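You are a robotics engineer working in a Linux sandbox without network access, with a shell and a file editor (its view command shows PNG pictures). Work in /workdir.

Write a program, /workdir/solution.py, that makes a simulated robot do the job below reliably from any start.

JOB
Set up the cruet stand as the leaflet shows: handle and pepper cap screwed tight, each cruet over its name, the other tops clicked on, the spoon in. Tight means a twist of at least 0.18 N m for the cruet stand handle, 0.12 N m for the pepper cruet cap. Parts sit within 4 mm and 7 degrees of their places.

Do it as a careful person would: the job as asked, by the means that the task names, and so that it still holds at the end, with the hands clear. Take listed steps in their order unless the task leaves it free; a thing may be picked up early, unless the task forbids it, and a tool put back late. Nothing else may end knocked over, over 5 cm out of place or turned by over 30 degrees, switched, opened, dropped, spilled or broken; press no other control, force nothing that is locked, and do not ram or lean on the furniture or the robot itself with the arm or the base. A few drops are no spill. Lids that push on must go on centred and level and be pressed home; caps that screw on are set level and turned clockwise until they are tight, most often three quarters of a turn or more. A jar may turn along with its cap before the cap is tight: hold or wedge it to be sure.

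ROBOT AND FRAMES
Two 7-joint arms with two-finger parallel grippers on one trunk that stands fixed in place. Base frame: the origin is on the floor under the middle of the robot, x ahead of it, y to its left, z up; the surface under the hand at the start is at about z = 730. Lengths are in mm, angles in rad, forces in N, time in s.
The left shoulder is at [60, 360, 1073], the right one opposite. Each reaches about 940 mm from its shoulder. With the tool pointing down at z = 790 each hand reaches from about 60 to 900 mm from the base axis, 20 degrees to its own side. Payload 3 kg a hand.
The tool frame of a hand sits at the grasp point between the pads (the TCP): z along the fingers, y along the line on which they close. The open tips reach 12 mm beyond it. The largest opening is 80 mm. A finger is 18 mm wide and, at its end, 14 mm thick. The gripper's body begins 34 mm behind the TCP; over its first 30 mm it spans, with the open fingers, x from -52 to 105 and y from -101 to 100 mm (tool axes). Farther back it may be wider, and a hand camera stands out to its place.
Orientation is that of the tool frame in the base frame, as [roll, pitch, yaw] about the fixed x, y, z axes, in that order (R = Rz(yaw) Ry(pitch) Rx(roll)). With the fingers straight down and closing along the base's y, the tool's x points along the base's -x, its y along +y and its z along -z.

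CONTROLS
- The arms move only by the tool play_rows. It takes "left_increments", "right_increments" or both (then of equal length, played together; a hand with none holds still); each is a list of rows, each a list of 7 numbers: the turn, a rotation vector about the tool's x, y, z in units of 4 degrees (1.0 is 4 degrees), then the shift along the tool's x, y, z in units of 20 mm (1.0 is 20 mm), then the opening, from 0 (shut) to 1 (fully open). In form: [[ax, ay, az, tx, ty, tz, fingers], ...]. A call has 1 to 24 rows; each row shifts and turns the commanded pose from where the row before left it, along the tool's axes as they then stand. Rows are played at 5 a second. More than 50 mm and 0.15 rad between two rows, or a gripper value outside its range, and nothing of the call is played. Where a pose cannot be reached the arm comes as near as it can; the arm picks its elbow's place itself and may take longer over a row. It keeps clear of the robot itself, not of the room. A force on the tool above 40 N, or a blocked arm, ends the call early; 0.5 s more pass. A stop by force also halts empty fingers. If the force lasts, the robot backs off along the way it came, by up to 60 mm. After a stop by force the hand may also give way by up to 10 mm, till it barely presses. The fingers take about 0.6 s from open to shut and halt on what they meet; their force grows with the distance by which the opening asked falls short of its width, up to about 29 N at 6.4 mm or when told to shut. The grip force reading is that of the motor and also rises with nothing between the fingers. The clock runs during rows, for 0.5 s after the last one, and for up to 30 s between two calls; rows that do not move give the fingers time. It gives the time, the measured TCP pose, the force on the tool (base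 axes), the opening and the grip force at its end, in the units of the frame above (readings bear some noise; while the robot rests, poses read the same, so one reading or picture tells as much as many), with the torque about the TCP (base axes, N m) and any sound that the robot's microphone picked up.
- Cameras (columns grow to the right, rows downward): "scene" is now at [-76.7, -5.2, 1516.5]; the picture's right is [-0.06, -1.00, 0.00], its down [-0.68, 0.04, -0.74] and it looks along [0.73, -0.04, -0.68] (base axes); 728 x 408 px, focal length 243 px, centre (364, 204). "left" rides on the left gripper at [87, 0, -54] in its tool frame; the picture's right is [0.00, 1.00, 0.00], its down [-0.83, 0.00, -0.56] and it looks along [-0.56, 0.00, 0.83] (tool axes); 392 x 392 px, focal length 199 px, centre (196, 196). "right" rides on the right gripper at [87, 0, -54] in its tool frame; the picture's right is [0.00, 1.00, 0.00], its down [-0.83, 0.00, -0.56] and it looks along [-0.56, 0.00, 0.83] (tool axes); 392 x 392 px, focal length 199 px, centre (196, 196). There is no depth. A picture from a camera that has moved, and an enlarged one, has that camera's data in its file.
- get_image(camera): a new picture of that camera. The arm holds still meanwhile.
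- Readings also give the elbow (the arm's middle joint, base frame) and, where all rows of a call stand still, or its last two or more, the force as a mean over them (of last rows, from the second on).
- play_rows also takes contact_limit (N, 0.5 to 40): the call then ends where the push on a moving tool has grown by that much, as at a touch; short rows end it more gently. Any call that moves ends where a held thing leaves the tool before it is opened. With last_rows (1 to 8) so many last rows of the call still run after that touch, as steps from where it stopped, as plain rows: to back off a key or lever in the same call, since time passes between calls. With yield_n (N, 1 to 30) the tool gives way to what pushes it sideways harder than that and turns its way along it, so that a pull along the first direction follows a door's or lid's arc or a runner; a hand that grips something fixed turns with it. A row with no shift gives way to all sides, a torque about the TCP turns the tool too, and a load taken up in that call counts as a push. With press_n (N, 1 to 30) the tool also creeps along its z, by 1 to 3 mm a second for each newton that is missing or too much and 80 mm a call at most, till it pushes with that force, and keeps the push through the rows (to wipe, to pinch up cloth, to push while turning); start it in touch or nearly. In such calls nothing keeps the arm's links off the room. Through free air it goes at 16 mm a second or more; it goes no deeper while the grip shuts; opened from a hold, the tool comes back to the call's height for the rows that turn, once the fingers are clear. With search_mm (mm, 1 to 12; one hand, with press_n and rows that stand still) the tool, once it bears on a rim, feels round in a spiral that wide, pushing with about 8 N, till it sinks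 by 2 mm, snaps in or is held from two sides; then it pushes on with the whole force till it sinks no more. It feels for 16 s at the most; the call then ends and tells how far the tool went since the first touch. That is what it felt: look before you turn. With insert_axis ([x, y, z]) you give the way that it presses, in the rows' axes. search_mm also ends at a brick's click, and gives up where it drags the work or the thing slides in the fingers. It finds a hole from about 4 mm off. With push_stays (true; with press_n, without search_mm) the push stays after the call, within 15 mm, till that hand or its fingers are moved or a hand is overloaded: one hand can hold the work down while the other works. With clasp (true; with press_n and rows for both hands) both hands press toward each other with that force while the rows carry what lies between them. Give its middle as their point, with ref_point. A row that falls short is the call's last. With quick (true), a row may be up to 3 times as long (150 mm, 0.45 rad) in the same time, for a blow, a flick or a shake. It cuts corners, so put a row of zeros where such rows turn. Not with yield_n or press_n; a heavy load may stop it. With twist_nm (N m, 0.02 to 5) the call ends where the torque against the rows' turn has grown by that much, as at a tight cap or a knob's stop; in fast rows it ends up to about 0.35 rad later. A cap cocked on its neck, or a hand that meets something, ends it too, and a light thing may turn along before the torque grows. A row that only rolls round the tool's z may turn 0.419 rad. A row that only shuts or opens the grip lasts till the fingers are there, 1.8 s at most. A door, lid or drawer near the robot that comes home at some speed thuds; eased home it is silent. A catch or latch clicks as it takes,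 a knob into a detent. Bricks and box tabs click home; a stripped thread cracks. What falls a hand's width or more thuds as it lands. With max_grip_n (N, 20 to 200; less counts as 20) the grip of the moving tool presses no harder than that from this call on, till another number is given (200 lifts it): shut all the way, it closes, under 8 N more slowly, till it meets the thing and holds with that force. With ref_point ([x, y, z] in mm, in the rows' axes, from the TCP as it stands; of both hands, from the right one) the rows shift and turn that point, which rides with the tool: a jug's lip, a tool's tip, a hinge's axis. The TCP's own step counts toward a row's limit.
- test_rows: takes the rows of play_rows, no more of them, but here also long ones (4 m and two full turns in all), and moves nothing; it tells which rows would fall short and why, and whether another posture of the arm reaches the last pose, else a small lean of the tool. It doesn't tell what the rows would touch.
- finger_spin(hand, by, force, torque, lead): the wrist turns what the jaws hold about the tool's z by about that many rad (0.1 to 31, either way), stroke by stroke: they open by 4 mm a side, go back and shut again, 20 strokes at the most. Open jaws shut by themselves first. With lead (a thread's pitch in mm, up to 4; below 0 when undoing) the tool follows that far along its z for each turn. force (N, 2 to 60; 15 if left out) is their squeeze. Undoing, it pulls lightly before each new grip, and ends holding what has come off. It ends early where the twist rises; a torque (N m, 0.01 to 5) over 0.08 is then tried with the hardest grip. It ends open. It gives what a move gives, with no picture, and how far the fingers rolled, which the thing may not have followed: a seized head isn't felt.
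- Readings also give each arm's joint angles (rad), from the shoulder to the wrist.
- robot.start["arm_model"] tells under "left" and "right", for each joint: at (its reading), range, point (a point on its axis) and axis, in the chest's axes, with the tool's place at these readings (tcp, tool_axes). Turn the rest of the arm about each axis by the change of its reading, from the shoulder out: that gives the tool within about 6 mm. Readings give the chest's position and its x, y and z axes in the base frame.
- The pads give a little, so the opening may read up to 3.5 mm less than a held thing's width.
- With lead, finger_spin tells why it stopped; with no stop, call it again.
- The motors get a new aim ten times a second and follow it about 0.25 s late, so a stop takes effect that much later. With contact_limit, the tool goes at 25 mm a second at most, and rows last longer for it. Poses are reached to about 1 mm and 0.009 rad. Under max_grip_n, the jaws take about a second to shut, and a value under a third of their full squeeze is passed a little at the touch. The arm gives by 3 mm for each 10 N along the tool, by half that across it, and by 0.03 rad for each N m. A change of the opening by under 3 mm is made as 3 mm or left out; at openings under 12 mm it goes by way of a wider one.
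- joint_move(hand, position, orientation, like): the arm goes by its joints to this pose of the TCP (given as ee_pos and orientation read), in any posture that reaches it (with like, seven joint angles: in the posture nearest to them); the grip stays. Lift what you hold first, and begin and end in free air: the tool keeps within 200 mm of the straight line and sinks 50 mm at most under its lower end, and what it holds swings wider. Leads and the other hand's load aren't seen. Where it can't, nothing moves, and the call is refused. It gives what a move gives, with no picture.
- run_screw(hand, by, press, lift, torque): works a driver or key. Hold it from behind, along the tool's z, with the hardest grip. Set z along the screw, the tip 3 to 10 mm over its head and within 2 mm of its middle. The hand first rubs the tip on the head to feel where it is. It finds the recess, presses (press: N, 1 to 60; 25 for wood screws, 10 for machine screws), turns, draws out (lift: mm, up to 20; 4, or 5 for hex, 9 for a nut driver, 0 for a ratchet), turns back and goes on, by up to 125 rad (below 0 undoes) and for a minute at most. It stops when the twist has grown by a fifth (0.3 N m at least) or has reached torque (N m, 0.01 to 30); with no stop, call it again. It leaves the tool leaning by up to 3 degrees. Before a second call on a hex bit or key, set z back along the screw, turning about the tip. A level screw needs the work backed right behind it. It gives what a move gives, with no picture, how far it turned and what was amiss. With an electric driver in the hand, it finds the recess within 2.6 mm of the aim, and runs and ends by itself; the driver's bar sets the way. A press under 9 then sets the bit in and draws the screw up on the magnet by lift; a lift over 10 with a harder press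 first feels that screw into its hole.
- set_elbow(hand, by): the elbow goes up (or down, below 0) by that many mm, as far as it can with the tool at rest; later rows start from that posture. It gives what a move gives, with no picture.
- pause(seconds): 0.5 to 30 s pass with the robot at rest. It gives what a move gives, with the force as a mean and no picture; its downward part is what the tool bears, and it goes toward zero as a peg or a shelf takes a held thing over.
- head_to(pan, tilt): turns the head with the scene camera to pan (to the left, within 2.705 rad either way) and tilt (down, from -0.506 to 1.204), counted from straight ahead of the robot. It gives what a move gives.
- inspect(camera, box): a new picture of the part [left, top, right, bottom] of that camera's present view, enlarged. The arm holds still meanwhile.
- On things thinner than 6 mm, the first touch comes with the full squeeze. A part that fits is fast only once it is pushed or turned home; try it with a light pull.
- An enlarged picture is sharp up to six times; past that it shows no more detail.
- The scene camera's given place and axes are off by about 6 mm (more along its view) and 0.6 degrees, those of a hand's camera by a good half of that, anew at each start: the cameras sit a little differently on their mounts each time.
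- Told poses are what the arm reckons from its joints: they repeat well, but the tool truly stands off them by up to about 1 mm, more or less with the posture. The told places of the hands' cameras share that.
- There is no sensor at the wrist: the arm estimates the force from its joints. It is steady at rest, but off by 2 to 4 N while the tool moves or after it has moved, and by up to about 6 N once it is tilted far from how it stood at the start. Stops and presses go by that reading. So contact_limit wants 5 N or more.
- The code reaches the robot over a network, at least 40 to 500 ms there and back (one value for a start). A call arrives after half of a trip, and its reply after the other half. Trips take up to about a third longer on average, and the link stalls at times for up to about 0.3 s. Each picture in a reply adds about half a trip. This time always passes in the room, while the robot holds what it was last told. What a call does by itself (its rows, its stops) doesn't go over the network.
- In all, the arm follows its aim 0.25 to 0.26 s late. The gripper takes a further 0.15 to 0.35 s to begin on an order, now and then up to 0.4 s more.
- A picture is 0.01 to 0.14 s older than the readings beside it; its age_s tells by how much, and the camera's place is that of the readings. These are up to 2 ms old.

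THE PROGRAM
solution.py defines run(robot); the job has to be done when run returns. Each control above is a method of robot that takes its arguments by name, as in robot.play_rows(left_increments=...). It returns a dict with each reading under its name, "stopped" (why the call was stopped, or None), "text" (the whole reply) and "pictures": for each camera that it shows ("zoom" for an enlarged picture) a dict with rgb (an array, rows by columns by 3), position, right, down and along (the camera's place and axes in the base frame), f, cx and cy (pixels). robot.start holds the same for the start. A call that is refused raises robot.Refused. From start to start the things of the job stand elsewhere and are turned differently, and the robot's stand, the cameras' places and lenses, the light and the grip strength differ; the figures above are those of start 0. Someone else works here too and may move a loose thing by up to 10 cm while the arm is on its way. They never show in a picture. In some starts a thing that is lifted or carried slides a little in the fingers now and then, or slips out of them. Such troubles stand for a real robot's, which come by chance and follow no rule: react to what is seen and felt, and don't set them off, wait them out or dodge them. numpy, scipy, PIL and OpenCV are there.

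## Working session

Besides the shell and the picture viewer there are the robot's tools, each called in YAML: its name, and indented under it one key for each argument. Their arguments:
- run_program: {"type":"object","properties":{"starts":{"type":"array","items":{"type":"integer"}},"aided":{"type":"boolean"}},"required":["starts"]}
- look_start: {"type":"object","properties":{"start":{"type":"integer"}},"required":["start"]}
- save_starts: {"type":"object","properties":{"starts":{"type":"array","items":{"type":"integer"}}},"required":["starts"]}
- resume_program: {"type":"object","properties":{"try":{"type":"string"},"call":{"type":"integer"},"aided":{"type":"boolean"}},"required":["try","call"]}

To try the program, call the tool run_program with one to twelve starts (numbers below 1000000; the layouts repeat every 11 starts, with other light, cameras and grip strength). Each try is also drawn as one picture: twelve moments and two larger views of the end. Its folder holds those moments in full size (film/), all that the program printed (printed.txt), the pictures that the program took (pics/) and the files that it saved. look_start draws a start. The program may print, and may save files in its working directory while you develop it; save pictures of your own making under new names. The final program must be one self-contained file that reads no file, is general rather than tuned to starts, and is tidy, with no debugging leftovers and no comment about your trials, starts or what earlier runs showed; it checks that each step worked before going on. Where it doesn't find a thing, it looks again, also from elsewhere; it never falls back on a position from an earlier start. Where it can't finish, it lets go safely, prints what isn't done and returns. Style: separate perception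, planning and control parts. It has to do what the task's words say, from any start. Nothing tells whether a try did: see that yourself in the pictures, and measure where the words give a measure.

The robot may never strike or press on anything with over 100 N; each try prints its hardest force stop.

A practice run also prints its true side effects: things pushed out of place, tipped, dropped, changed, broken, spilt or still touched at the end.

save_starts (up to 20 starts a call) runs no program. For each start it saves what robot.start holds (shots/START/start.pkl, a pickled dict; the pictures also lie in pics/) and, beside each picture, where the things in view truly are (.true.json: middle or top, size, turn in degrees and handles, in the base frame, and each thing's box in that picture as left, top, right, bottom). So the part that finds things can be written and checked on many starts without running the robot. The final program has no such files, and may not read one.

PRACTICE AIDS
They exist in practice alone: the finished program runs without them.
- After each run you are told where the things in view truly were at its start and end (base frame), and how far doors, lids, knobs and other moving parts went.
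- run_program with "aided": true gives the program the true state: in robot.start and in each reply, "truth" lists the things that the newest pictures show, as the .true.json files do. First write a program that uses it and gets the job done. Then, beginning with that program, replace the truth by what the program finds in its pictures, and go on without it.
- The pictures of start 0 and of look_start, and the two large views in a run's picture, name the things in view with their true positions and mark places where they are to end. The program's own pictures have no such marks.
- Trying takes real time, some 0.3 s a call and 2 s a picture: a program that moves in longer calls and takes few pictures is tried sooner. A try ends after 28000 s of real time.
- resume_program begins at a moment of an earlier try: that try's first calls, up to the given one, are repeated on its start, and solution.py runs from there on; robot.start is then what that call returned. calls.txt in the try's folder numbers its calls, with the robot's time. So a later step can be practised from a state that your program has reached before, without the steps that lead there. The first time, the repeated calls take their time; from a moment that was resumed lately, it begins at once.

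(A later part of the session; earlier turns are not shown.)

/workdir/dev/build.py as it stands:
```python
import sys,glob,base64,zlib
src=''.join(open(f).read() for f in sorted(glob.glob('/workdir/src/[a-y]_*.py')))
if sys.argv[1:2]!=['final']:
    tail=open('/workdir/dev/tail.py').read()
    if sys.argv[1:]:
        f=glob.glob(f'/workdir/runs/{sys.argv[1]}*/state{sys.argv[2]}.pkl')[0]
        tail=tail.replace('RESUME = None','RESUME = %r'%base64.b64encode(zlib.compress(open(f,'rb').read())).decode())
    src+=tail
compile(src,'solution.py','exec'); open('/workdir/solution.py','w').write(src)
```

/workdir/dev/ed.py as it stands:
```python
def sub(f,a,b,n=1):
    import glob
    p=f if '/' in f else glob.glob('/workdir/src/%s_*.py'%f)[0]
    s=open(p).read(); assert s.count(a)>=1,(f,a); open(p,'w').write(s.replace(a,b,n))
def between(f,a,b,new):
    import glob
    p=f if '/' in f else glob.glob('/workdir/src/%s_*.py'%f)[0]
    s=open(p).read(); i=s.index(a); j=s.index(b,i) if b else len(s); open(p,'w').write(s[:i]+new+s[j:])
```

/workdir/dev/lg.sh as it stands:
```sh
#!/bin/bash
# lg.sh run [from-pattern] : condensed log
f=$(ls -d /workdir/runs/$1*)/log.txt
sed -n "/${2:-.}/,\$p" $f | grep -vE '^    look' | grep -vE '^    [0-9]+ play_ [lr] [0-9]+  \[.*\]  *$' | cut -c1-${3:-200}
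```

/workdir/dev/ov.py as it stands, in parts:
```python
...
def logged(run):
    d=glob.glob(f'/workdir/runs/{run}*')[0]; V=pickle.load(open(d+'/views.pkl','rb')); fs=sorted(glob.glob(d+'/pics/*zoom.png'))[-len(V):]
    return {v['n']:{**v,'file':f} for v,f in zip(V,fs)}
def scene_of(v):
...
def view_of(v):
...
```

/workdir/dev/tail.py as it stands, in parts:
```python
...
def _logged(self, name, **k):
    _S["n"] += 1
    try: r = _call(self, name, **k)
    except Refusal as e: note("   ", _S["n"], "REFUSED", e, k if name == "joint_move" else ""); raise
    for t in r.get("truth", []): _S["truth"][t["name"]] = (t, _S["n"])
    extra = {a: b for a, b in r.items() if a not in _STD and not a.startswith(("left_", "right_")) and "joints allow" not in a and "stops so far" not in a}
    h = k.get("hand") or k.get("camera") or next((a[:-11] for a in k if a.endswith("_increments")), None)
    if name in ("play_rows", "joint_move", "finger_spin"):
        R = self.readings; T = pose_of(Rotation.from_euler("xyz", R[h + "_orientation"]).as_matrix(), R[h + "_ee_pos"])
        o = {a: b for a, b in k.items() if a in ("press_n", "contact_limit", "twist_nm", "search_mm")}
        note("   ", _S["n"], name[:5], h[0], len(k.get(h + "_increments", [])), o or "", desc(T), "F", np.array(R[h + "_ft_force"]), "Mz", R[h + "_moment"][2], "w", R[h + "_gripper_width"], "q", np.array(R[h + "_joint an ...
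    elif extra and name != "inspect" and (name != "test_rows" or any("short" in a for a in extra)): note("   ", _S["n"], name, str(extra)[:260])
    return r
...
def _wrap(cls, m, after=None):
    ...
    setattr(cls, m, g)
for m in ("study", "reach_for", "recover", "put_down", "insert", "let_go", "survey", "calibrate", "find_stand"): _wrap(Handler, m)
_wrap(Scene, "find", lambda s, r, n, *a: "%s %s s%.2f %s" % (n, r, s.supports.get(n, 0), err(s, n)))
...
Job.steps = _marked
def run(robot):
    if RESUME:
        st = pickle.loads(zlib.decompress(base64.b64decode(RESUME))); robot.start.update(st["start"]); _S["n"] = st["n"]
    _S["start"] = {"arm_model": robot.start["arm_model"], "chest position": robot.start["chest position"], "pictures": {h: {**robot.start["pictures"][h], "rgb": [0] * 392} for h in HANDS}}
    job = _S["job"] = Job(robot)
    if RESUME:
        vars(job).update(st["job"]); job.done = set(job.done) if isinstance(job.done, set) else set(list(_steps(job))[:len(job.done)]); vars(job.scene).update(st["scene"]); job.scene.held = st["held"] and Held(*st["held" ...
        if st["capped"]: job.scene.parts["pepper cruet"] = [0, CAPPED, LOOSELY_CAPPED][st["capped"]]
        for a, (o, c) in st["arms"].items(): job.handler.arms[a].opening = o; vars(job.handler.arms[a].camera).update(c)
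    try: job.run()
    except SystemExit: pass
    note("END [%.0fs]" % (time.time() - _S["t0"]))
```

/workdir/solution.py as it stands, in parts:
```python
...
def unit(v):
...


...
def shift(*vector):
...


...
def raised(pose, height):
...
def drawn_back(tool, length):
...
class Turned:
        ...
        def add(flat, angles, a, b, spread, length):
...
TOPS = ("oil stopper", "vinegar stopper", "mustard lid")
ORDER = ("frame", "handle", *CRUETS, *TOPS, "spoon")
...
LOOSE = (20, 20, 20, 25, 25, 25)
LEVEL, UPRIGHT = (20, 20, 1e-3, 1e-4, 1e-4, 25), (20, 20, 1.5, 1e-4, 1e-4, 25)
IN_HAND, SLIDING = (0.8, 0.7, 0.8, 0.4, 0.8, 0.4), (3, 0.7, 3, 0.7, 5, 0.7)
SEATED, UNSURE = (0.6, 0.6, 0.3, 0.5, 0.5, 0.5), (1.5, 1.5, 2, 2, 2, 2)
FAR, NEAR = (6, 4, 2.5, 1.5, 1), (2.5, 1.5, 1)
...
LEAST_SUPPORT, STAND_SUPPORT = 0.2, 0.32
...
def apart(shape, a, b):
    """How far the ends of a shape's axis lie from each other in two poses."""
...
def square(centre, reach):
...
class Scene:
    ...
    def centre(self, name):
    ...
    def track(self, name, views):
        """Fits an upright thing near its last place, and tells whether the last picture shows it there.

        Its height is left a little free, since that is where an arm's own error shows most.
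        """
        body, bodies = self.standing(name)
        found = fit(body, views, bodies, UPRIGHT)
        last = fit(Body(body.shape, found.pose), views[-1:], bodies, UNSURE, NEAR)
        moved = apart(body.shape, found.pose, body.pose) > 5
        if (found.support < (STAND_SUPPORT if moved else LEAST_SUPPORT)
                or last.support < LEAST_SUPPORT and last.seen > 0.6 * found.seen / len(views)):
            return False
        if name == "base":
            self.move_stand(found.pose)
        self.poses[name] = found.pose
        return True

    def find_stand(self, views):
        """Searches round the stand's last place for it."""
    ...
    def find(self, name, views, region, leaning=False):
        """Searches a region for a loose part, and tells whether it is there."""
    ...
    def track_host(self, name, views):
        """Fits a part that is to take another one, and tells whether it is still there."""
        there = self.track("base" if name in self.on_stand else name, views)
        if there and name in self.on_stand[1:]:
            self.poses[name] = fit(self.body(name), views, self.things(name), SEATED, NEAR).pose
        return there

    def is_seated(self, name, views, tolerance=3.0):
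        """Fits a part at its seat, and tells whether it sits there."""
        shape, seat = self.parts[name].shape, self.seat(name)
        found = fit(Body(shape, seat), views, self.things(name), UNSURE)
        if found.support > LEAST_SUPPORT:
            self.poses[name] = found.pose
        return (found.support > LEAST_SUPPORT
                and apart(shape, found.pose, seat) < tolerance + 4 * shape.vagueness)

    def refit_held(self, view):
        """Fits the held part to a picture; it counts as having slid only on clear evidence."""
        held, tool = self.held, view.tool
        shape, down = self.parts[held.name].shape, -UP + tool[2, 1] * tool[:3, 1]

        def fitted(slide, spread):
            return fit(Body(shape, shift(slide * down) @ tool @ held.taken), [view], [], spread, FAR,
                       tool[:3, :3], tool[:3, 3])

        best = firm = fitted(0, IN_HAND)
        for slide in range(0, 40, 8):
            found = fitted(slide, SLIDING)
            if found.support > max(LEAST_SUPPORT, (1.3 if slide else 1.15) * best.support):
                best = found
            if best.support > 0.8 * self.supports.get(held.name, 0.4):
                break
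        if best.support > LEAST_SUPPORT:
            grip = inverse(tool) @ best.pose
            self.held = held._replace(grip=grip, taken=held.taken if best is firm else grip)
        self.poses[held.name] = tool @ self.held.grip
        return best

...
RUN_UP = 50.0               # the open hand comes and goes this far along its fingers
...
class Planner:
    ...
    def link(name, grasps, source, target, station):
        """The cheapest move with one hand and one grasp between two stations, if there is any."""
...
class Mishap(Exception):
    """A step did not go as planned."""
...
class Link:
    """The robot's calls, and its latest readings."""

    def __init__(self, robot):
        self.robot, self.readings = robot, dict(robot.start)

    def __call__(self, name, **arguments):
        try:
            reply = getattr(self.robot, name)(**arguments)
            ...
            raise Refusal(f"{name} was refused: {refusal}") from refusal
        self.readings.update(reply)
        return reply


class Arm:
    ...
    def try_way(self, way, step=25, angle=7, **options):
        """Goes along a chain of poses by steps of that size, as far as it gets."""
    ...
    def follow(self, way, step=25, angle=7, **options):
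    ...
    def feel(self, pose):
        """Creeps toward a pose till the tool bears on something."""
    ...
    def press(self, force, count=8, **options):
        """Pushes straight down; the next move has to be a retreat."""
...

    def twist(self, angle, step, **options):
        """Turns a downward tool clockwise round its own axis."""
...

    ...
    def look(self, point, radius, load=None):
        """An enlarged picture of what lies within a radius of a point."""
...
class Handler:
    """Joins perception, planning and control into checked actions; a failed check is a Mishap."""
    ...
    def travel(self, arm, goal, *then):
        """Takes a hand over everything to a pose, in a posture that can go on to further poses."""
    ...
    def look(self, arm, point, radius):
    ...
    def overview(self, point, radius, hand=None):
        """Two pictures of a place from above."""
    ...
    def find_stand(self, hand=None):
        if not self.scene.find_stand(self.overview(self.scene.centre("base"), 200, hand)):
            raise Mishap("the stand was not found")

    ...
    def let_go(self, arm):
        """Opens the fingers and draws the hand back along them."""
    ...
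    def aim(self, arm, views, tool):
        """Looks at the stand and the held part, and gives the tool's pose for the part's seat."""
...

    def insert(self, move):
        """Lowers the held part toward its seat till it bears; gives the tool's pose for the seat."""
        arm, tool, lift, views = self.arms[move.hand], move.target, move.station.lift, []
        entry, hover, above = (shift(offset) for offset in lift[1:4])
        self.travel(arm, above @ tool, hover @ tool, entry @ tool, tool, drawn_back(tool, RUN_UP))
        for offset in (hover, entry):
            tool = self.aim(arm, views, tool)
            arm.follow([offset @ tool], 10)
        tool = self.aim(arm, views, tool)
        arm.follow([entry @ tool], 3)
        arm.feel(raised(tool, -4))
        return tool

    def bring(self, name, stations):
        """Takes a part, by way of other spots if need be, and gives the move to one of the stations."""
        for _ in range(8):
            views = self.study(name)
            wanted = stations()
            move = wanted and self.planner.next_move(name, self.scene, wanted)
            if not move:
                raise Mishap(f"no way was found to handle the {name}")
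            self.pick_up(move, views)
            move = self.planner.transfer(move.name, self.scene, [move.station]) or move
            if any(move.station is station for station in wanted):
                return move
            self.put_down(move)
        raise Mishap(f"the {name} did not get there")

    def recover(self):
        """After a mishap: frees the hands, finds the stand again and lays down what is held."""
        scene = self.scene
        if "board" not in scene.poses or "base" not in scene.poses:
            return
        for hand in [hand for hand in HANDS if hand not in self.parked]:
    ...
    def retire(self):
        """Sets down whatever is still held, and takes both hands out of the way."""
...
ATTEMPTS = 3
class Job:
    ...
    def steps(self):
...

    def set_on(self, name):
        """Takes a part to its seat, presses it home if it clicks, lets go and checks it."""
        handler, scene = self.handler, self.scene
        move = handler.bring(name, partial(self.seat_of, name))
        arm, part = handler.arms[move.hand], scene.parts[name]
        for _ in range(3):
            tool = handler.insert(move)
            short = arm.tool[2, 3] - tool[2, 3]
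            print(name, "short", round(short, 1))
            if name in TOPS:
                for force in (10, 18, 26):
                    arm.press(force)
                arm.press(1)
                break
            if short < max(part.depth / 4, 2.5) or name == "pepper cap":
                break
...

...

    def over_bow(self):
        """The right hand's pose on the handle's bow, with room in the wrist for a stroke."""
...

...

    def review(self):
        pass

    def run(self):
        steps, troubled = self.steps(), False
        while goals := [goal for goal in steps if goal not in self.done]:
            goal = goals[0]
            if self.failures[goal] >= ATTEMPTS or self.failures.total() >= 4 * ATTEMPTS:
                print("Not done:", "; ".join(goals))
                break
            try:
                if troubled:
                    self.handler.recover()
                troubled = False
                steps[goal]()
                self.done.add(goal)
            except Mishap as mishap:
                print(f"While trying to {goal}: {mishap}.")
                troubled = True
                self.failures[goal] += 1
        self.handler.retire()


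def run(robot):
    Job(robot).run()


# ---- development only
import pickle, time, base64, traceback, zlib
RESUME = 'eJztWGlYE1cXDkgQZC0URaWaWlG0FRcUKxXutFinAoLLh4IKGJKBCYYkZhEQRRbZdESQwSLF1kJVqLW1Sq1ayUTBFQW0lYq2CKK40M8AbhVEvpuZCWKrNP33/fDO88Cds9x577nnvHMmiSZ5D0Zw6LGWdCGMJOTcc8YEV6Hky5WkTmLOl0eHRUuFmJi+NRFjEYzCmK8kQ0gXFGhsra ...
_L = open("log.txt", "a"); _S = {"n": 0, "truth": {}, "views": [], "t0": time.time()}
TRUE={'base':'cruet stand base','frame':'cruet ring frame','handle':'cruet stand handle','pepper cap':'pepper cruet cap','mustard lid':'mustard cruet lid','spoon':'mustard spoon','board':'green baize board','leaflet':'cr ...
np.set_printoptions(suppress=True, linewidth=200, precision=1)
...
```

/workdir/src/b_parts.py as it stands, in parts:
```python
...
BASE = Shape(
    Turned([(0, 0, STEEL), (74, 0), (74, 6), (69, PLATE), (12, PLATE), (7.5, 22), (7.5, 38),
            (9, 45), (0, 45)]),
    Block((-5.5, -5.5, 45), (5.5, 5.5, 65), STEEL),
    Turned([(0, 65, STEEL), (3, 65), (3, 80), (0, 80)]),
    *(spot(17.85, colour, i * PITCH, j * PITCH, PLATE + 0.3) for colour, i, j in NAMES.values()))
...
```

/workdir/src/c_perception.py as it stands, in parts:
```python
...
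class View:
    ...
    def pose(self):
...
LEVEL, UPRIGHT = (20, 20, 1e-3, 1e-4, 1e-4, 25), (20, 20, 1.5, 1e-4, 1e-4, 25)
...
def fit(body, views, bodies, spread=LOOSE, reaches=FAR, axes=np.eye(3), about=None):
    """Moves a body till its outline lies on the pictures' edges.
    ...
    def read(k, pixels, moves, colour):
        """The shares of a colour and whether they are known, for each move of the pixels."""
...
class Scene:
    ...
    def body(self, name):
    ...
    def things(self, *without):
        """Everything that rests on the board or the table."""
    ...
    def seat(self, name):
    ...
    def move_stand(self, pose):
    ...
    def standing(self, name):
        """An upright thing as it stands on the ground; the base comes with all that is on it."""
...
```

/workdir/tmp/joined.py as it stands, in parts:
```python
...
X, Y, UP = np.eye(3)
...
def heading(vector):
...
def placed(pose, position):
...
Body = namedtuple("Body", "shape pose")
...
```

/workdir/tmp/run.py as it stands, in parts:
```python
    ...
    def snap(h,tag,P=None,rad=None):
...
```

View /workdir/runs/032_start0/film.png

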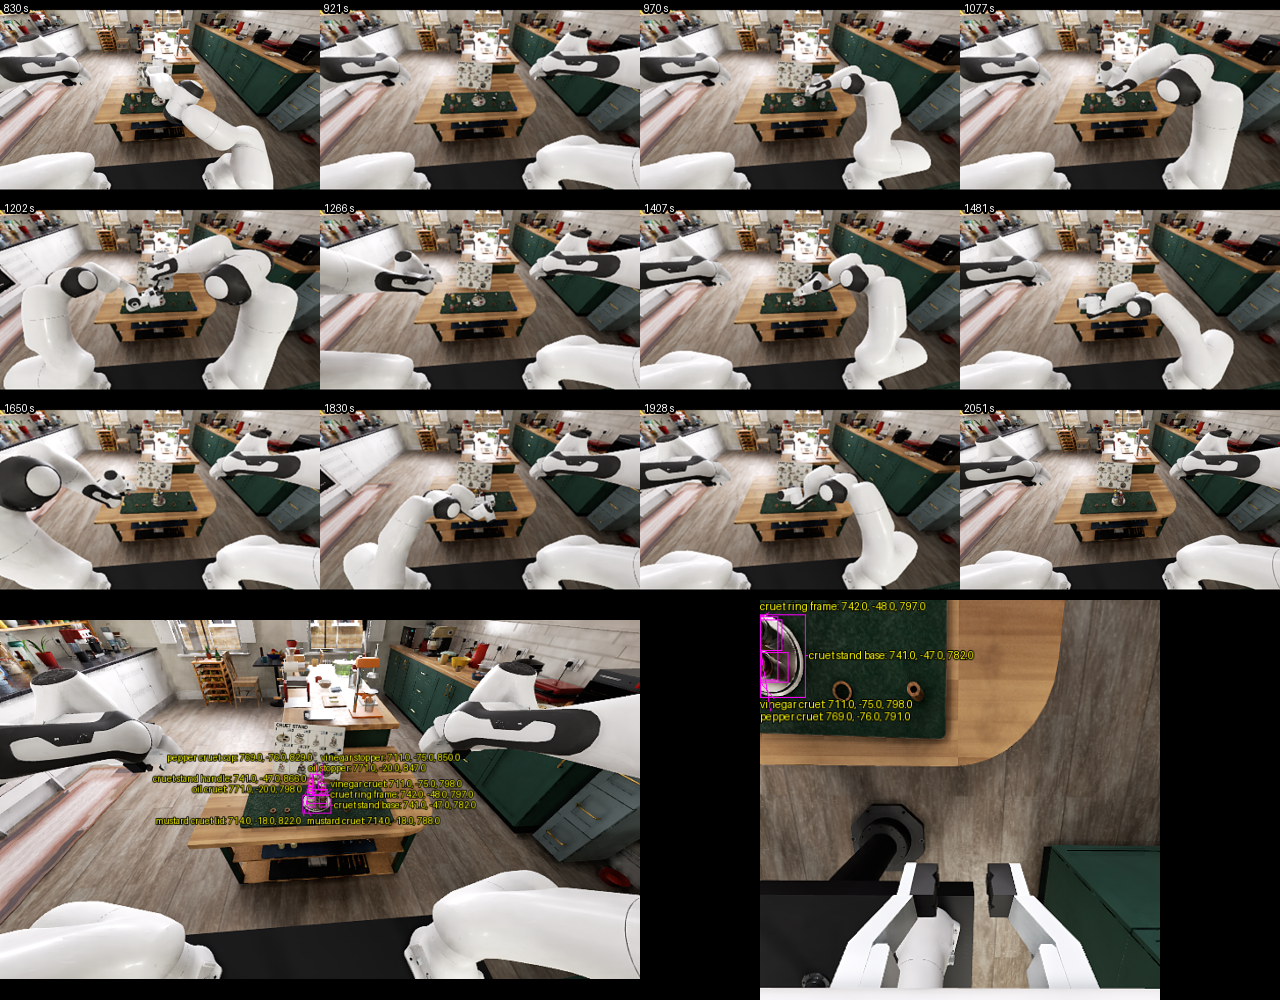

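```bash
cd /workdir && export OMP_NUM_THREADS=1 OPENBLAS_NUM_THREADS=1 && cat > tmp/t16.py <<'E'
exec(open('dev/ov.py').read())
import re,sys
def groups(run):
    out=[];cur=None
    for l in open(glob.glob(f'runs/{run}*')[0]+'/log.txt'):
        if l.startswith('insert '): cur=[]; out.append(cur)
        elif l.startswith('let_go') and cur is not None: cur=[]; out.append(cur)
        elif l.startswith(('=====','recover','study','put_down')): cur=None
        elif l.startswith('    look') and cur is not None: cur.append(int(l.split()[1]))
    return [g for g in out if g]
def nominal(s):
    for n in s.on_stand[1:]:
        if n=='handle': s.poses[n]=placed(s.poses[n],s.seat(n)[:3,3]-3*UP)
        else: s.poses[n]=s.seat(n)
for run in ('031','032'):
    Lg=logged(run)
    for ns in groups(run):
        s=scene_of(Lg[ns[0]])
        if 'pepper cap' in s.poses: continue
        t=[Lg[n]['truth'].get('cruet stand base') for n in ns]; t=[x for x in t if x]
        if not t: continue
        vs=[view_of(Lg[n]) for n in ns]; res=[]
        s.move_stand(placed(s.poses['base'],(741.3,-47.4,741.7)))
        nominal(s); body,bodies=s.standing('base')
        for sz in (0.1,0.5,1.5):
            f=fit(body,vs,bodies,(20,20,sz,1e-4,1e-4,25))
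            res.append('%s y%.1f %.2f'%(np.round(f.pose[:3,3]-(741.2,-47.3,741.7),1),heading(f.pose[:3,0]),f.support))
        f=fit(Body(BASE,body.pose),vs,s.things('base'),UPRIGHT)
        res.append('base only %s %.2f %.0f'%(np.round(f.pose[:3,3]-(741.2,-47.3,741.7),1),f.support,f.seen))
        print(ns[0],(s.held.name if s.held else '-')[:12].ljust(12),Lg[ns[0]]['hand'][0],' | '.join(res))
E
python tmp/t16.py
```

```text
700 oil cruet    l [ 0.3 -0.2 -0.6] y-2.6 0.50 | [ 0.3 -0.1 -0.5] y-2.6 0.50 | [ 0.3 -0.1 -0.5] y-2.6 0.50 | base only [ 0.1  0.1 -0.4] 0.54 1365
713 -            l [ 0.  -0.3 -0.6] y-2.1 0.43 | [ 0.  -0.2 -0.5] y-2.1 0.43 | [ 0.1 -0.2 -0.5] y-2.1 0.43 | base only [-0.2  0.3 -1.2] 0.45 747
751 vinegar crue r [ 1.  -0.9 -0.6] y-2.9 0.37 | [ 0.9 -0.9 -0.3] y-2.8 0.37 | [ 0.8 -0.9  0.2] y-2.8 0.37 | base only [ 1.2 -0.7 -1.7] 0.50 1088
751 vinegar crue r [ 1.4  0.4 -0.6] y-3.3 0.14 | [ 1.4  0.4 -0.6] y-3.4 0.14 | [ 1.4  0.3 -0.4] y-3.4 0.14 | base only [ 3.   1.  -0.4] 0.14 1144
764 -            r [-0.   1.1 -0.6] y-1.5 0.07 | [-0.2  1.3 -0.6] y-1.6 0.08 | [ 0.5  1.5 -1.8] y-1.2 0.07 | base only [-0.2  1.9 -0.4] 0.08 1114
804 pepper cruet r [ 1.  -0.9 -0.6] y-2.3 0.10 | [ 0.6 -1.2 -0.6] y-2.3 0.10 | [ 0.2 -0.6 -2.4] y-2.6 0.10 | base only [-1.5 -0.6 -1.2] 0.14 578
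817 -            r [ 0.  -0.2 -0.6] y-1.7 0.09 | [ 0.  -0.2 -0.6] y-1.6 0.09 | [ 0.  -0.3 -0.5] y-1.6 0.09 | base only [-1.  -0.5 -0.5] 0.12 837
854 mustard crue l [-0.9  1.5 -0.6] y-2.1 0.12 | [-0.9  1.3 -0.9] y-1.8 0.12 | [-0.4  0.6 -2.9] y-1.5 0.11 | base only [ 1.   1.2 -1.3] 0.15 577
867 -            l [ 1.   0.2 -0.6] y-0.6 0.11 | [ 1.1  0.1 -0.7] y-0.6 0.11 | [ 1.2 -0.  -1. ] y-0.5 0.11 | base only [-1.3 -1.1 -0.3] 0.15 797
904 oil stopper  l [ 0.8 -1.1 -0.6] y-2.1 0.13 | [ 0.8 -1.1 -0.6] y-2.1 0.13 | [ 0.8 -0.8 -0.3] y-2.3 0.13 | base only [ 1.  -0.6 -0.2] 0.15 712
920 -            l [ 0.6 -0.6 -0.6] y-3.2 0.13 | [ 0.6 -0.6 -0.6] y-3.1 0.13 | [ 0.5 -0.6 -1. ] y-3.4 0.13 | base only [-1.8  1.5 -0.6] 0.10 810
960 vinegar stop l [-0.6 -0.1 -0.6] y-1.7 0.14 | [-1.  -0.2 -0.5] y-2.2 0.14 | [-1.9 -0.6  0.4] y-2.6 0.14 | base only [-4.6 -5.4 -0.6] 0.26 71
976 -            l [ 1.5  2.5 -0.6] y-2.0 0.16 | [ 1.7  2.6 -0.8] y-2.4 0.16 | [ 5.5  3.3 -3.6] y-3.1 0.16 | base only [ 3.4 -0.6 -0.6] 0.08 186
1013 mustard lid  r [ 0.4 -2.  -0.6] y-1.7 0.13 | [ 0.5 -2.2 -1. ] y-1.7 0.13 | [ 0.7 -2.5 -2.3] y-1.7 0.13 | base only [-4.  -2.9  0.2] 0.16 765
1029 -            r [ 0.7  1.3 -0.6] y-2.6 0.15 | [ 0.8  1.1 -0.8] y-2.6 0.15 | [ 1.   1.1 -1.9] y-2.8 0.15 | base only [ 1.3  0.8 -0.5] 0.18 809
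1066 spoon        r [-1.1  0.5 -0.6] y-1.7 0.17 | [-1.3  0.6 -0.6] y-1.8 0.17 | [-0.6  0.2 -1.5] y-1.8 0.17 | base only [  0.3 -10.4  -0.5] 0.13 44
1078 -            r [ 0.8 -1.6 -0.6] y-1.8 0.17 | [ 0.8 -1.6 -0.9] y-2.1 0.17 | [ 3.1 -3.  -4.1] y-2.1 0.18 | base only [ 0.7  0.1 -0.7] 0.14 181
```

```bash
cd /workdir && export OMP_NUM_THREADS=1 OPENBLAS_NUM_THREADS=1 && sed -i "s|fs=sorted(glob.glob(d+'/pics/\*zoom.png'))\[-len(V):\]|fs=sorted(glob.glob(d+'/pics/*zoom.png'),key=lambda f:int(os.path.basename(f).split('_')[0]))[-len(V):]|" dev/ov.py && sed -i "s/for run in ('031','032')/for run in ('032',)/" tmp/t16.py && ls runs/032*/pics/*zoom.png | wc -l && python tmp/t16.py
```

```text
71
751 vinegar crue r [ 0.9 -0.8 -0.5] y-2.8 0.39 | [ 0.6 -0.9  0.4] y-2.7 0.40 | [ 0.4 -1.   1.6] y-2.7 0.40 | base only [ 1.  -0.7 -1.7] 0.49 1143
764 -            r [ 1.  -1.  -0.6] y-2.5 0.37 | [ 1.  -1.  -0.6] y-2.5 0.37 | [ 1.  -1.  -0.7] y-2.5 0.37 | base only [ 1.5 -0.9 -2.9] 0.43 1080
804 pepper cruet r [-0.2 -0.6 -0.6] y-2.4 0.34 | [-0.2 -0.6 -0.3] y-2.4 0.34 | [ 1.  -2.2  5.4] y-1.9 0.37 | base only [ 2.4 -3.   3.8] 0.40 717
817 -            r [-0.3 -0.9 -0.6] y-2.3 0.40 | [-0.2 -1.  -0.2] y-2.2 0.40 | [-0.2 -1.1  0.3] y-2.2 0.40 | base only [-0.3 -0.7 -1.9] 0.50 871
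854 mustard crue l [ 0.3 -1.1 -0.6] y-2.2 0.35 | [ 0.1 -0.9  0.6] y-2.2 0.36 | [-0.8  0.5  4.8] y-2.0 0.39 | base only [-2.4  1.8  2.9] 0.46 663
867 -            l [ 0.1 -0.5 -0.6] y-2.4 0.40 | [ 0.1 -0.5  0.6] y-2.3 0.40 | [ 0.  -0.3  1.7] y-2.3 0.41 | base only [ 0.1 -0.6 -2.6] 0.54 774
904 oil stopper  l [ 0.5 -0.6 -0.5] y-1.7 0.40 | [ 0.9 -0.3  0.6] y-1.6 0.41 | [2.  0.4 3.2] y-1.8 0.40 | base only [3.8 1.6 2.6] 0.46 992
920 -            l [ 0.7 -0.5 -0.6] y-1.5 0.42 | [ 0.8 -0.5 -0.3] y-1.6 0.42 | [ 0.8 -0.4  0.1] y-1.6 0.42 | base only [ 0.4 -0.5 -2.5] 0.52 706
960 vinegar stop l [ 3.2  1.4 -0.5] y-1.4 0.42 | [ 0.8 -0.   1.6] y-1.6 0.47 | [-1. -1.  3.] y-1.9 0.49 | base only [-3.8 -4.7 -0.6] 0.55 50
976 -            l [ 1.1  0.4 -0.5] y-2.8 0.35 | [-1.  -0.9  1.7] y-2.2 0.40 | [-1.9 -1.2  2.7] y-1.9 0.41 | base only [ 0.9  1.  -1.3] 0.42 168
1013 mustard lid  r [ 0.8 -0.3 -0.5] y-2.6 0.38 | [0.4 0.4 1.5] y-2.7 0.40 | [0.1 0.7 2.8] y-2.7 0.41 | base only [-1.6  2.4  3.5] 0.53 796
1029 -            r [ 1.1 -0.5 -0.6] y-2.4 0.37 | [0.6 0.4 0.7] y-2.8 0.36 | [-1.5  1.8  6.4] y-2.2 0.39 | base only [-2.2  2.4  3.8] 0.59 918
1066 spoon        r [ 1.3 -0.1 -0.6] y-2.4 0.40 | [-0.3  0.1  1.2] y-2.0 0.45 | [-1.3  0.6  2.8] y-1.8 0.48 | base only [-3.  -1.1 -0.8] 0.54 26
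1078 -            r [ 0.5 -0.9 -0.5] y-1.3 0.41 | [-0.  -0.5  0.3] y-1.5 0.42 | [-0.6 -0.2  0.9] y-1.8 0.42 | base only [-0.  -1.3 -0.4] 0.49 186
```

```bash
cd /workdir && python - <<'E'
exec(open('dev/ed.py').read())
# perception
sub('c','LEVEL, UPRIGHT = (20, 20, 1e-3, 1e-4, 1e-4, 25), (20, 20, 1.5, 1e-4, 1e-4, 25)','LEVEL = (20, 20, 1e-3, 1e-4, 1e-4, 25)')
sub('c','''        Its height is left a little free, since that is where an arm's own error shows most.
        """
        body, bodies = self.standing(name)
        found = fit(body, views, bodies, UPRIGHT)''','''        Seen from the side, its height is left a little free: there an arm's own error shows most.
        """
        body, bodies = self.standing(name)
        steep = unit(views[-1].pose[:3, 3] - self.centre(name))[2]
        found = fit(body, views, bodies, (*LEVEL[:2], 2.3 - 2 * steep ** 2, *LEVEL[3:]))''')
sub('c','''            self.poses[name] = fit(self.body(name), views, self.things(name), SEATED, NEAR).pose
        return there''','''            self.poses[name] = fit(Body(self.parts[name].shape, self.seat(name)), views,
                                   self.things(name), SEATED, NEAR).pose
        return there''')
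between('c','    def is_seated(self','    def refit_held','''    def is_seated(self, name, views, tolerance):
        """Fits a part at its seat, and tells whether it sits there."""
        shape, seat = self.parts[name].shape, self.seat(name)
        found = fit(Body(shape, seat), views, self.things(name), UNSURE)
        there = found.support > LEAST_SUPPORT
        seated = there and apart(shape, found.pose, seat) < tolerance + 4 * shape.vagueness
        self.poses[name] = seat if seated else found.pose if there else self.poses[name]
        return seated

    def notice_strays(self, views):
        """Takes those parts off the stand's list that clearly show somewhere else."""
        for name in self.on_stand[1:]:
            shape, pose = body = self.body(name)
            there = fit(body, views, self.things(name), UNSURE)
            if there.support < 0.25 and there.seen > 3 * shape.radius:
                if (self.find(name, views, square(pose[:3, 3], 200), leaning=True)
                        and self.supports[name] > 0.35 and apart(shape, pose, self.poses[name]) > 15):
                    self.on_stand.remove(name)
                else:
                    self.poses[name] = pose

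''')
# control
sub('e','self.robot, self.readings = robot, dict(robot.start)','self.robot, self.readings, self.sounds = robot, dict(robot.start), ""')
sub('e','''        self.readings.update(reply)
''','''        self.readings.update(reply)
        self.sounds += str(reply.get("heard", ""))
''')
sub('e','"""The robot\'s calls, and its latest readings."""','"""The robot\'s calls, its latest readings and what it has heard."""')
sub('e','''    def twist(self, angle, step, **options):''','''    def search(self):
        """Feels round for a hole under the held thing, and pushes it in."""
        self.press(9, search_mm=4)
        self.press(1)

    def click(self):
        """Presses a top home, harder and harder, and tells whether it was heard to snap."""
        for force in (14, 24, 30, 30):
            if "snap" not in self.link.sounds:
                self.press(force)
        self.press(1)
        return "snap" in self.link.sounds

    def twist(self, angle, step, **options):''')
# handling
between('f','    def insert(self, move):','    def bring(self','''    def insert(self, move):
        """Lowers the held part into its seat, by feel if it meets a rim; tells whether it went in."""
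        arm, tool, lift, views = self.arms[move.hand], move.target, move.station.lift, []
        entry, hover, above = (shift(offset) for offset in lift[1:4])
        self.travel(arm, above @ tool, hover @ tool, entry @ tool, tool, drawn_back(tool, RUN_UP))
        for offset in (hover, entry):
            tool = self.aim(arm, views, tool)
            arm.follow([offset @ tool], 10)
        tool = self.aim(arm, views, tool)
        arm.follow([entry @ tool], 3)
        arm.link.sounds = ""
        arm.feel(raised(tool, -8))
        highest = tool[2, 3] + max(self.scene.parts[move.name].depth / 3, 7.5)
        if arm.tool[2, 3] > highest:
            arm.search()
        print(move.name, "short", round(arm.tool[2, 3] - tool[2, 3], 1))
        went_in = arm.click() if move.name in TOPS else arm.tool[2, 3] < highest
        if not went_in:
            arm.try_way([placed(arm.tool, arm.tool[:3, 3] * (1, 1, 0) + (entry @ tool)[2, 3] * UP)], 5)
        return went_in

    def check_seat(self, arm, name):
        """Looks at a part that has just been left on its seat, and again from above if in doubt."""
        scene, host = self.scene, self.scene.parts[name].host
        views = [self.look(arm, scene.centre(name), 70)]
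        arm.follow([raised(arm.tool, 85)])
        views.append(self.look(arm, scene.centre(name), 70))
        if not (scene.track_host(host, views) and scene.is_seated(name, views, 3)):
            views = self.overview(scene.centre(name), 120)
            if not (scene.track_host(host, views) and scene.is_seated(name, views, 6)):
                raise Mishap(f"the {name} does not sit in its place")

''')
sub('f','''        if not self.scene.find_stand(self.overview(self.scene.centre("base"), 200, hand)):
            raise Mishap("the stand was not found")''','''        views = self.overview(self.scene.centre("base"), 200, hand)
        if not self.scene.find_stand(views):
            raise Mishap("the stand was not found")
        self.scene.notice_strays(views)''')
between('g','    def set_on(self, name):','    def over_bow','''    def set_on(self, name):
        """Takes a part to its seat, gets it in, lets go and checks that it stays."""
        handler = self.handler
        move = handler.bring(name, partial(self.seat_of, name))
        if not any(handler.insert(move) for _ in range(3)):
            raise Mishap(f"the {name} would not go on")
        handler.let_go(handler.arms[move.hand])
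        handler.check_seat(handler.arms[move.hand], name)

    def mount(self, name):
        self.set_on(name)
        self.scene.on_stand.append(name)

''')
between('g','    def review(self):','def run(robot):','''    def review(self):
        self.handler.find_stand()
        if len(self.scene.on_stand) <= len(ORDER):
            raise Mishap("a part has left its place")

    def open_goals(self):
        """The steps that are not done yet, or have come undone."""
        for name in set(ORDER) - set(self.scene.on_stand):
            self.done -= {f"mount the {name}", f"tighten the {name}"}
        return [goal for goal in self.steps() if goal not in self.done]

    def run(self):
        troubled = False
        while goals := self.open_goals():
            if self.failures[goals[0]] >= ATTEMPTS or self.failures.total() >= 4 * ATTEMPTS:
                print("Not done:", "; ".join(goals))
                break
            try:
                if troubled:
                    self.handler.recover()
                else:
                    self.steps()[goals[0]]()
                    self.done.add(goals[0])
                troubled = False
            except Mishap as mishap:
                print(f"While trying to {goals[0]}: {mishap}.")
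                troubled = True
                self.failures[goals[0]] += 1
        self.handler.retire()


''')
s=open('dev/tail.py').read()
s=s.replace('and "stops so far" not in a}','and "stops so far" not in a and "stopped in" not in a}').replace('(r["stopped"] or "")[:110]','(r["stopped"] or "").replace("the force on the tool changed by as much as was asked", "touch").replace("stopped in ", "").split("; the commanded")[0][:200]')
s=s.replace('''for m in ("study", "reach_for",''','''_wrap(Scene, "notice_strays", lambda s, r, *a: str(s.on_stand))
for m in ("study", "check_seat", "reach_for",''')
s=s.replace('def run(robot):','''OFFSET = None
if OFFSET:
    _aim = Handler.aim
    Handler.aim = lambda self, arm, views, tool: shift(OFFSET) @ _aim(self, arm, views, tool)
def run(robot):''')
open('dev/tail.py','w').write(s)
E
python dev/build.py 032 $(ls runs/032*/state*.pkl | sed 's/.*state//;s/.pkl//' | sort -n | sed -n 3p); ls runs/032*/state*; grep ===== runs/032*/log.txt; sed -i 's/^OFFSET = None/OFFSET = (2.5, 2.5, 0)/' solution.py
```

```text
runs/032_start0/state1032.pkl
runs/032_start0/state1081.pkl
runs/032_start0/state716.pkl
runs/032_start0/state767.pkl
runs/032_start0/state820.pkl
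runs/032_start0/state870.pkl
runs/032_start0/state923.pkl
runs/032_start0/state979.pkl
===== mount the vinegar cruet () call 716 [315s]
===== mount the pepper cruet () call 767 [392s]
===== mount the mustard cruet () call 820 [486s]
===== mount the oil stopper () call 870 [567s]
===== mount the vinegar stopper () call 923 [655s]
===== mount the mustard lid () call 979 [746s]
===== mount the spoon () call 1032 [834s]
===== check the stand () call 1081 [910s]
```

resume_program:
  try: "032_start0"
  call: 820
  aided: true

```text
start 0: the program ran to its end; ended at 2146 s after 275 calls; force stops 0; side effects: none; picture: runs/033_start0/film.png
truly, at the start (base frame, mm): cruet stand base middle [741.0, -47.0, 782.0], turned -91.0 degrees; cruet ring frame middle [839.0, -381.0, 752.0], turned 88.0 degrees; oil cruet middle [793.0, 218.0, 784.0], turned -1.0 degrees; vinegar cruet middle [622.0, 205.0, 784.0], turned -77.0 degrees; pepper cruet middle [873.0, 84.0, 777.0], turned 131.0 degrees; mustard cruet middle [870.0, -26.0, 774.0], turned 7.0 degrees; mustard spoon middle [851.0, -253.0, 751.0], turned -92.0 degrees; cruet stand handle middle [665.0, -277.0, 749.0], turned 36.0 degrees; oil stopper middle [705.0, 306.0, 752.0], turned 164.0 degrees; vinegar stopper middle [765.0, 67.0, 752.0], turned -2.0 degrees; pepper cruet cap middle [753.0, -216.0, 755.0], turned 173.0 degrees; mustard cruet lid middle [603.0, -395.0, 750.0], turned -141.0 degrees; green baize board middle [741.0, -47.0, 758.0], turned -91.0 degrees
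truly, at the end (base frame, mm): cruet stand base middle [741.0, -42.0, 782.0], turned -93.0 degrees; cruet ring frame middle [741.0, -42.0, 797.0], turned 176.0 degrees; oil cruet middle [564.0, 261.0, 751.0], turned 100.0 degrees; vinegar cruet middle [711.0, -69.0, 798.0], turned -80.0 degrees; pepper cruet middle [635.0, 53.0, 777.0], turned 161.0 degrees; mustard cruet middle [714.0, -12.0, 788.0], turned -18.0 degrees; mustard spoon middle [850.0, -253.0, 751.0], turned -92.0 degrees; cruet stand handle middle [741.0, -42.0, 866.0], turned 97.0 degrees; oil stopper middle [639.0, 257.0, 760.0], turned 48.0 degrees; pepper cruet cap middle [635.0, 53.0, 815.0], turned 75.0 degrees; mustard cruet lid middle [604.0, -395.0, 750.0], turned -141.0 degrees
mustard cruet short 17.4
mustard cruet short 4.5
oil stopper short 17.0
While trying to mount the oil stopper: the left grip is 18 mm wide instead of 23.
While trying to mount the oil stopper: the oil stopper lies otherwise than it seemed.
oil stopper short -7.7
oil stopper short -8.0
oil stopper short -6.8
While trying to mount the oil stopper: the oil stopper would not go on.
Not done: mount the oil stopper; mount the vinegar stopper; mount the mustard lid; mount the spoon; check the stand
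```

```bash
cd /workdir && dev/lg.sh 033 . 230 | sed 's/ q \[[^]]*\]//' | grep -v ' joint ' | grep -vE "contact_limit': 8|refit [a-z]" | head -90
```

```text
===== mount the mustard cruet () call 820 [88s]
study mustard cruet [88s]
   find mustard cruet True s0.82 err [ 0.3 -0.6 -0.9] t0/0 y54/-8@0
reach_for mustard cruet left [751.4 155.9 800.8] az-36 l60 r180 -> [709.4 -14.8 815.7] az-47 l60 r180 [104s]
   refit_held mustard cruet s0.80 seen 238 err [ 0.9 -0.5 -0.2] t0/1 y54/-8@0 in tool [-47.7  -0.8  34.9] lean 59.8
insert mustard cruet left [751.5 156.4 830.6] az-36 l60 r180 -> [708.7 -15.4 814.8] az-47 l60 r180 [123s]
   refit_held mustard cruet s0.73 seen 238 err [ 0.6 -0.3 -0.2] t0/1 y44/-18@0 in tool [-47.7  -0.8  35.2] lean 59.8
   track base True 1 views s0.41/0.43 seen 965/952 err [ 0.5 -1.2 -0.5] t0/0 y-2/-93@0
   refit_held mustard cruet s0.71 seen 238 err [ 1.3 -0.6 -0.9] t0/1 y43/-19@0 in tool [-47.8  -0.8  34.8] lean 59.8
   track base True 2 views s0.41/0.43 seen 1968/999 err [ 0.3 -0.9  0.3] t0/0 y-2/-93@0
   refit_held mustard cruet s0.65 seen 235 err [ 0.8 -0.2 -0.6] t0/1 y43/-18@0 in tool [-48.1  -1.2  34.7] lean 59.9
   track base True 3 views s0.40/0.43 seen 2654/690 err [ 0.3 -0.9  0.2] t0/0 y-2/-93@0
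    862 play_ l 24 {'contact_limit': 6} [712.  -13.  849.9] az-47 l60 r180 F [-1.1 -4.5 -1. ] Mz 0.03 w 37.6 row 8 (left hand): touch 
    863 play_ l 8 {'press_n': 9, 'search_mm': 4} [712.5 -11.5 831.4] az-46 l58 r180 F [-2.5 -0.4  5.3] Mz -0.08 w 37.6  {'the left tool went since the first touch': [0.6, 2.6, -2.5]}
    864 play_ l 8 {'press_n': 1} [712.2 -11.6 832.2] az-46 l59 r180 F [-3.  -0.5 -0.4] Mz -0.03 w 37.6  
insert mustard cruet left [751.5 156.4 830.6] az-36 l60 r180 -> [708.7 -15.4 814.8] az-47 l60 r180 [185s]
   refit_held mustard cruet s0.73 seen 238 err [-0.   0.4 -0.4] t0/2 y43/-19@0 in tool [-47.8  -1.   34.6] lean 59.8
   track base True 1 views s0.42/0.45 seen 952/943 err [ 0.6 -1.3 -0.5] t0/0 y-5/-96@0
   refit_held mustard cruet s0.71 seen 236 err [ 0.3 -0.  -0.6] t0/2 y43/-19@0 in tool [-48.1  -1.   34.4] lean 59.8
   track base True 2 views s0.41/0.43 seen 1959/1000 err [ 0.4 -1.1  0.3] t0/0 y-5/-96@0
   refit_held mustard cruet s0.64 seen 236 err [-0.1  0.7 -0.4] t0/1 y44/-19@0 in tool [-48.1  -0.9  34.5] lean 59.8
   track base True 3 views s0.41/0.44 seen 2615/673 err [ 0.5 -1.2  0.1] t0/0 y-5/-96@0
    877 play_ l 24 {'contact_limit': 6} [712.9 -10.4 849.8] az-47 l60 r180 F [-0.4  2.1 -1.4] Mz -0.23 w 37.6 row 9 (left hand): touch 
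    878 play_ l 8 {'press_n': 9, 'search_mm': 4} [714.4 -12.8 819. ] az-49 l51 r180 F [ 0.  -0.1 -0.4] Mz -0.02 w 37.6 row 8 (left hand): it sank and bears again, or is held from two sides {'the left tool went 
    879 play_ l 8 {'press_n': 1} [714.3 -12.9 819.1] az-49 l51 r180 F [ 0.3  0.3 -0.8] Mz -0.01 w 37.6  
let_go [223s]
check_seat mustard cruet [226s]
   track base True 2 views s0.40/0.42 seen 2318/1214 err [ 0.6 -1.1  0.1] t0/0 y-5/-96@0
   is_seated mustard cruet True s0.56 seen 465 off [0.2 0.4 0.2] 1.7 err [ 0.9 -1.4  0.1] t0/0 y-5/-20@0
===== mount the oil stopper () call 886 [232s]
study oil stopper [232s]
   find oil stopper True s0.61 err [ 1.2  0.  -0.1] t82/82 y123/164@0
reach_for oil stopper left [714.6 311.5 762.1] az-147 l32 r0 -> [773.9 -10.9 855.9] az-95 l51 r180 [245s]
   refit_held oil stopper s0.88 seen 73 err [ 0.8  0.5 -0.8] t82/83 y124/157@0 in tool [-17.5   0.1  26. ] lean 50.1
insert oil stopper left [714.4 311.3 791.4] az-146 l32 r0 -> [774.1 -10.9 856.2] az-95 l51 r180 [258s]
   refit_held oil stopper s0.73 seen 73 err [ 0.1 -1.   0.9] t1/0 y-5/74@0 in tool [-17.3  -0.7  26.4] lean 50.1
   track base True 1 views s0.35/0.36 seen 1332/1345 err [ 0.1 -0.8 -0.6] t0/0 y-4/-96@0
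   track_host True err [-2.  -0.4 -0.6] t0/0 y-4/11@0
   refit_held oil stopper s0.68 seen 75 err [-0.  -0.8  1. ] t0/1 y-5/74@0 in tool [-17.3  -0.6  26.3] lean 50.1
   track base True 2 views s0.34/0.37 seen 2715/1372 err [ 0.3 -0.9 -0.3] t0/0 y-4/-96@0
   track_host True err [-1.4 -1.  -0.3] t0/0 y-4/11@0
   refit_held oil stopper s0.75 seen 77 err [ 0.2 -1.3  0.7] t0/1 y-5/74@0 in tool [-17.3  -0.9  26.5] lean 50.1
   track base True 3 views s0.34/0.36 seen 3815/1144 err [ 0.2 -0.2 -0.5] t0/0 y-3/-96@0
   track_host True err [-1.7  0.7 -0.5] t0/0 y-3/11@0
    928 play_ l 13 {'contact_limit': 6} [774.   -6.9 871. ] az-95 l50 r180 F [-1.  -0.3 -1.1] Mz 0.08 w 21.6 row 4 (left hand): touch 
    929 play_ l 8 {'press_n': 9, 'search_mm': 4} [771.9  -8.8 871.1] az-94 l50 r180 F [ 3.7 -0.7  6.8] Mz -0.12 w 21.6  {'the left tool went since the first touch': [-2.3, -1.8, 0.2]}
    930 play_ l 8 {'press_n': 1} [769.7  -9.2 870.7] az-95 l50 r180 F [-0.7 -0.9  0. ] Mz 0.04 w 21.6  
    931 play_ l 8 {'press_n': 14} [771.   -9.3 870.7] az-95 l50 r180 F [-3.2 -0.4 14.6] Mz 0.04 w 21.6  
    932 play_ l 8 {'press_n': 24} [771.8 -11.1 869.1] az-95 l51 r180 F [-1.1 -2.8 23.8] Mz 0.1 w 21.6  
    933 play_ l 8 {'press_n': 30} [772.2 -12.3 855.5] az-95 l51 r180 F [-1.3 -5.6 25. ] Mz 0.13 w 22.0  
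    934 play_ l 8 {'press_n': 30} [770.7 -13.2 844.4] az-95 l50 r180 F [-6.2 -4.1 29. ] Mz 0.25 w 18.8  
    935 play_ l 8 {'press_n': 1} [769.2 -12.2 844.8] az-95 l50 r180 F [-1.6 -4.4  1.5] Mz 0.25 w 18.8  
insert oil stopper left [714.4 311.3 791.4] az-146 l32 r0 -> [774.1 -10.9 856.2] az-95 l51 r180 [340s]
!!!!! MISHAP the left grip is 18 mm wide instead of 23
recover [342s]
    940 play_ l 18 {'contact_limit': 10} [ 797.5    8.6 1009. ] az-96 l51 r180 F [-1.1  0.5 -0.2] Mz 0.09 w 18.4  
find_stand [347s]
    942 REFUSED joint_move was refused: it found no way there; nothing moved {'hand': 'left', 'position': [570.0, 34.02081111993463, 1100.0], 'orientation': [3.141592653589793, -0.5585053606381853, 0.0], 'like': [1.27871779329506,
   find_stand True err [ 0.6 -0.6 -1. ] t0/0 y-3/-94@0
   notice_strays ['base', 'frame', 'handle', 'oil cruet', 'vinegar cruet', 'pepper cruet', 'mustard cruet']
   refit_held oil stopper SLID s0.50 seen 87 err [  5.8  -0.5 -16.9] t12/96 y90/38@0 in tool [-7.3 -0.3 30.5] lean 43.6
put_down oil stopper left [ 652.1 -123.7 1006.8] az-0 l32 r180 -> [638.3 270.4 771.7] az-90 l38 r0 [405s]
   refit_held oil stopper SLID s0.60 seen 90 err [ -0.  -10.  -10.1] t79/166 y180/95@0 in tool [-4.1  0.6 27. ] lean 41.2
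    962 play_ l 14 {'contact_limit': 6} [637.6 266.4 767. ] az-90 l41 r0 F [-0.3 -1.2 -0.4] Mz -0.07 w 18.4 row 10 (left hand): touch 
let_go [415s]
===== mount the oil stopper () call 964 [418s]
study oil stopper [418s]
   find oil stopper True s0.45 err [  0.6  -0.4 -12.9] t4/180 y24/95@0
reach_for oil stopper left [635.6 284.2 760.5] az-65 l36 r180 -> [772.1  -7.5 858.2] az-93 l40 r180 [425s]
!!!!! MISHAP the oil stopper lies otherwise than it seemed
recover [436s]
    987 play_ l 23 {'contact_limit': 10} [610.8 336.5 901. ] az-66 l35 r180 F [-0.5 -0.3 -1.1] Mz -0.13 w 33.2  
find_stand [439s]
   find_stand True err [ 0.3 -0.3 -1.1] t0/0 y-4/-94@0
   notice_strays ['base', 'frame', 'handle', 'oil cruet', 'vinegar cruet', 'pepper cruet', 'mustard cruet']
===== mount the oil stopper () call 998 [468s]
study oil stopper [468s]
   find oil stopper True s0.47 err [  0.8  -1.  -12.3] t1/180 y24/95@0
reach_for oil stopper left [635.4 284.8 760.3] az-66 l41 r180 -> [772.2  -7.6 857.8] az-94 l40 r180 [484s]
   refit_held oil stopper SLID s0.75 seen 107 err [  0.5  -1.8 -11.7] t3/179 y24/95@0 in tool [-10.7  -0.9  27.4] lean 37.3
insert oil stopper left [635.1 284.7 788.7] az-66 l40 r180 -> [771.3  -7.6 854.8] az-94 l37 r180 [500s]
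   refit_held oil stopper s0.72 seen 106 err [  0.8  -1.7 -11.3] t1/177 y-4/68@0 in tool [-10.9  -0.9  27.1] lean 37.3
   track base True 1 views s0.31/0.34 seen 1191/1199 err [ 0.1  0.3 -0.8] t0/0 y-3/-94@0
   track_host True err [ 205.1 -276.2   46.1] t0/87 y-3/100@0
   refit_held oil stopper s0.70 seen 106 err [  0.8  -1.6 -11.9] t0/177 y-4/67@0 in tool [-10.7  -0.9  27.4] lean 37.3
   track base True 2 views s0.30/0.35 seen 1915/991 err [4.6 1.3 0.2] t0/0 y-4/-94@0
   track_host True err [ 209.4 -275.7   47.1] t0/87 y-4/100@0
   refit_held oil stopper s0.52 seen 108 err [  0.8  -1.5 -11.7] t0/177 y-4/68@0 in tool [-10.8  -0.8  27.3] lean 37.3
   track base True 3 views s0.33/0.34 seen 2315/633 err [ 5.3  0.2 -0.2] t0/0 y-3/-94@0
   track_host True err [ 209.2 -276.    46.7] t0/87 y-3/100@0
```

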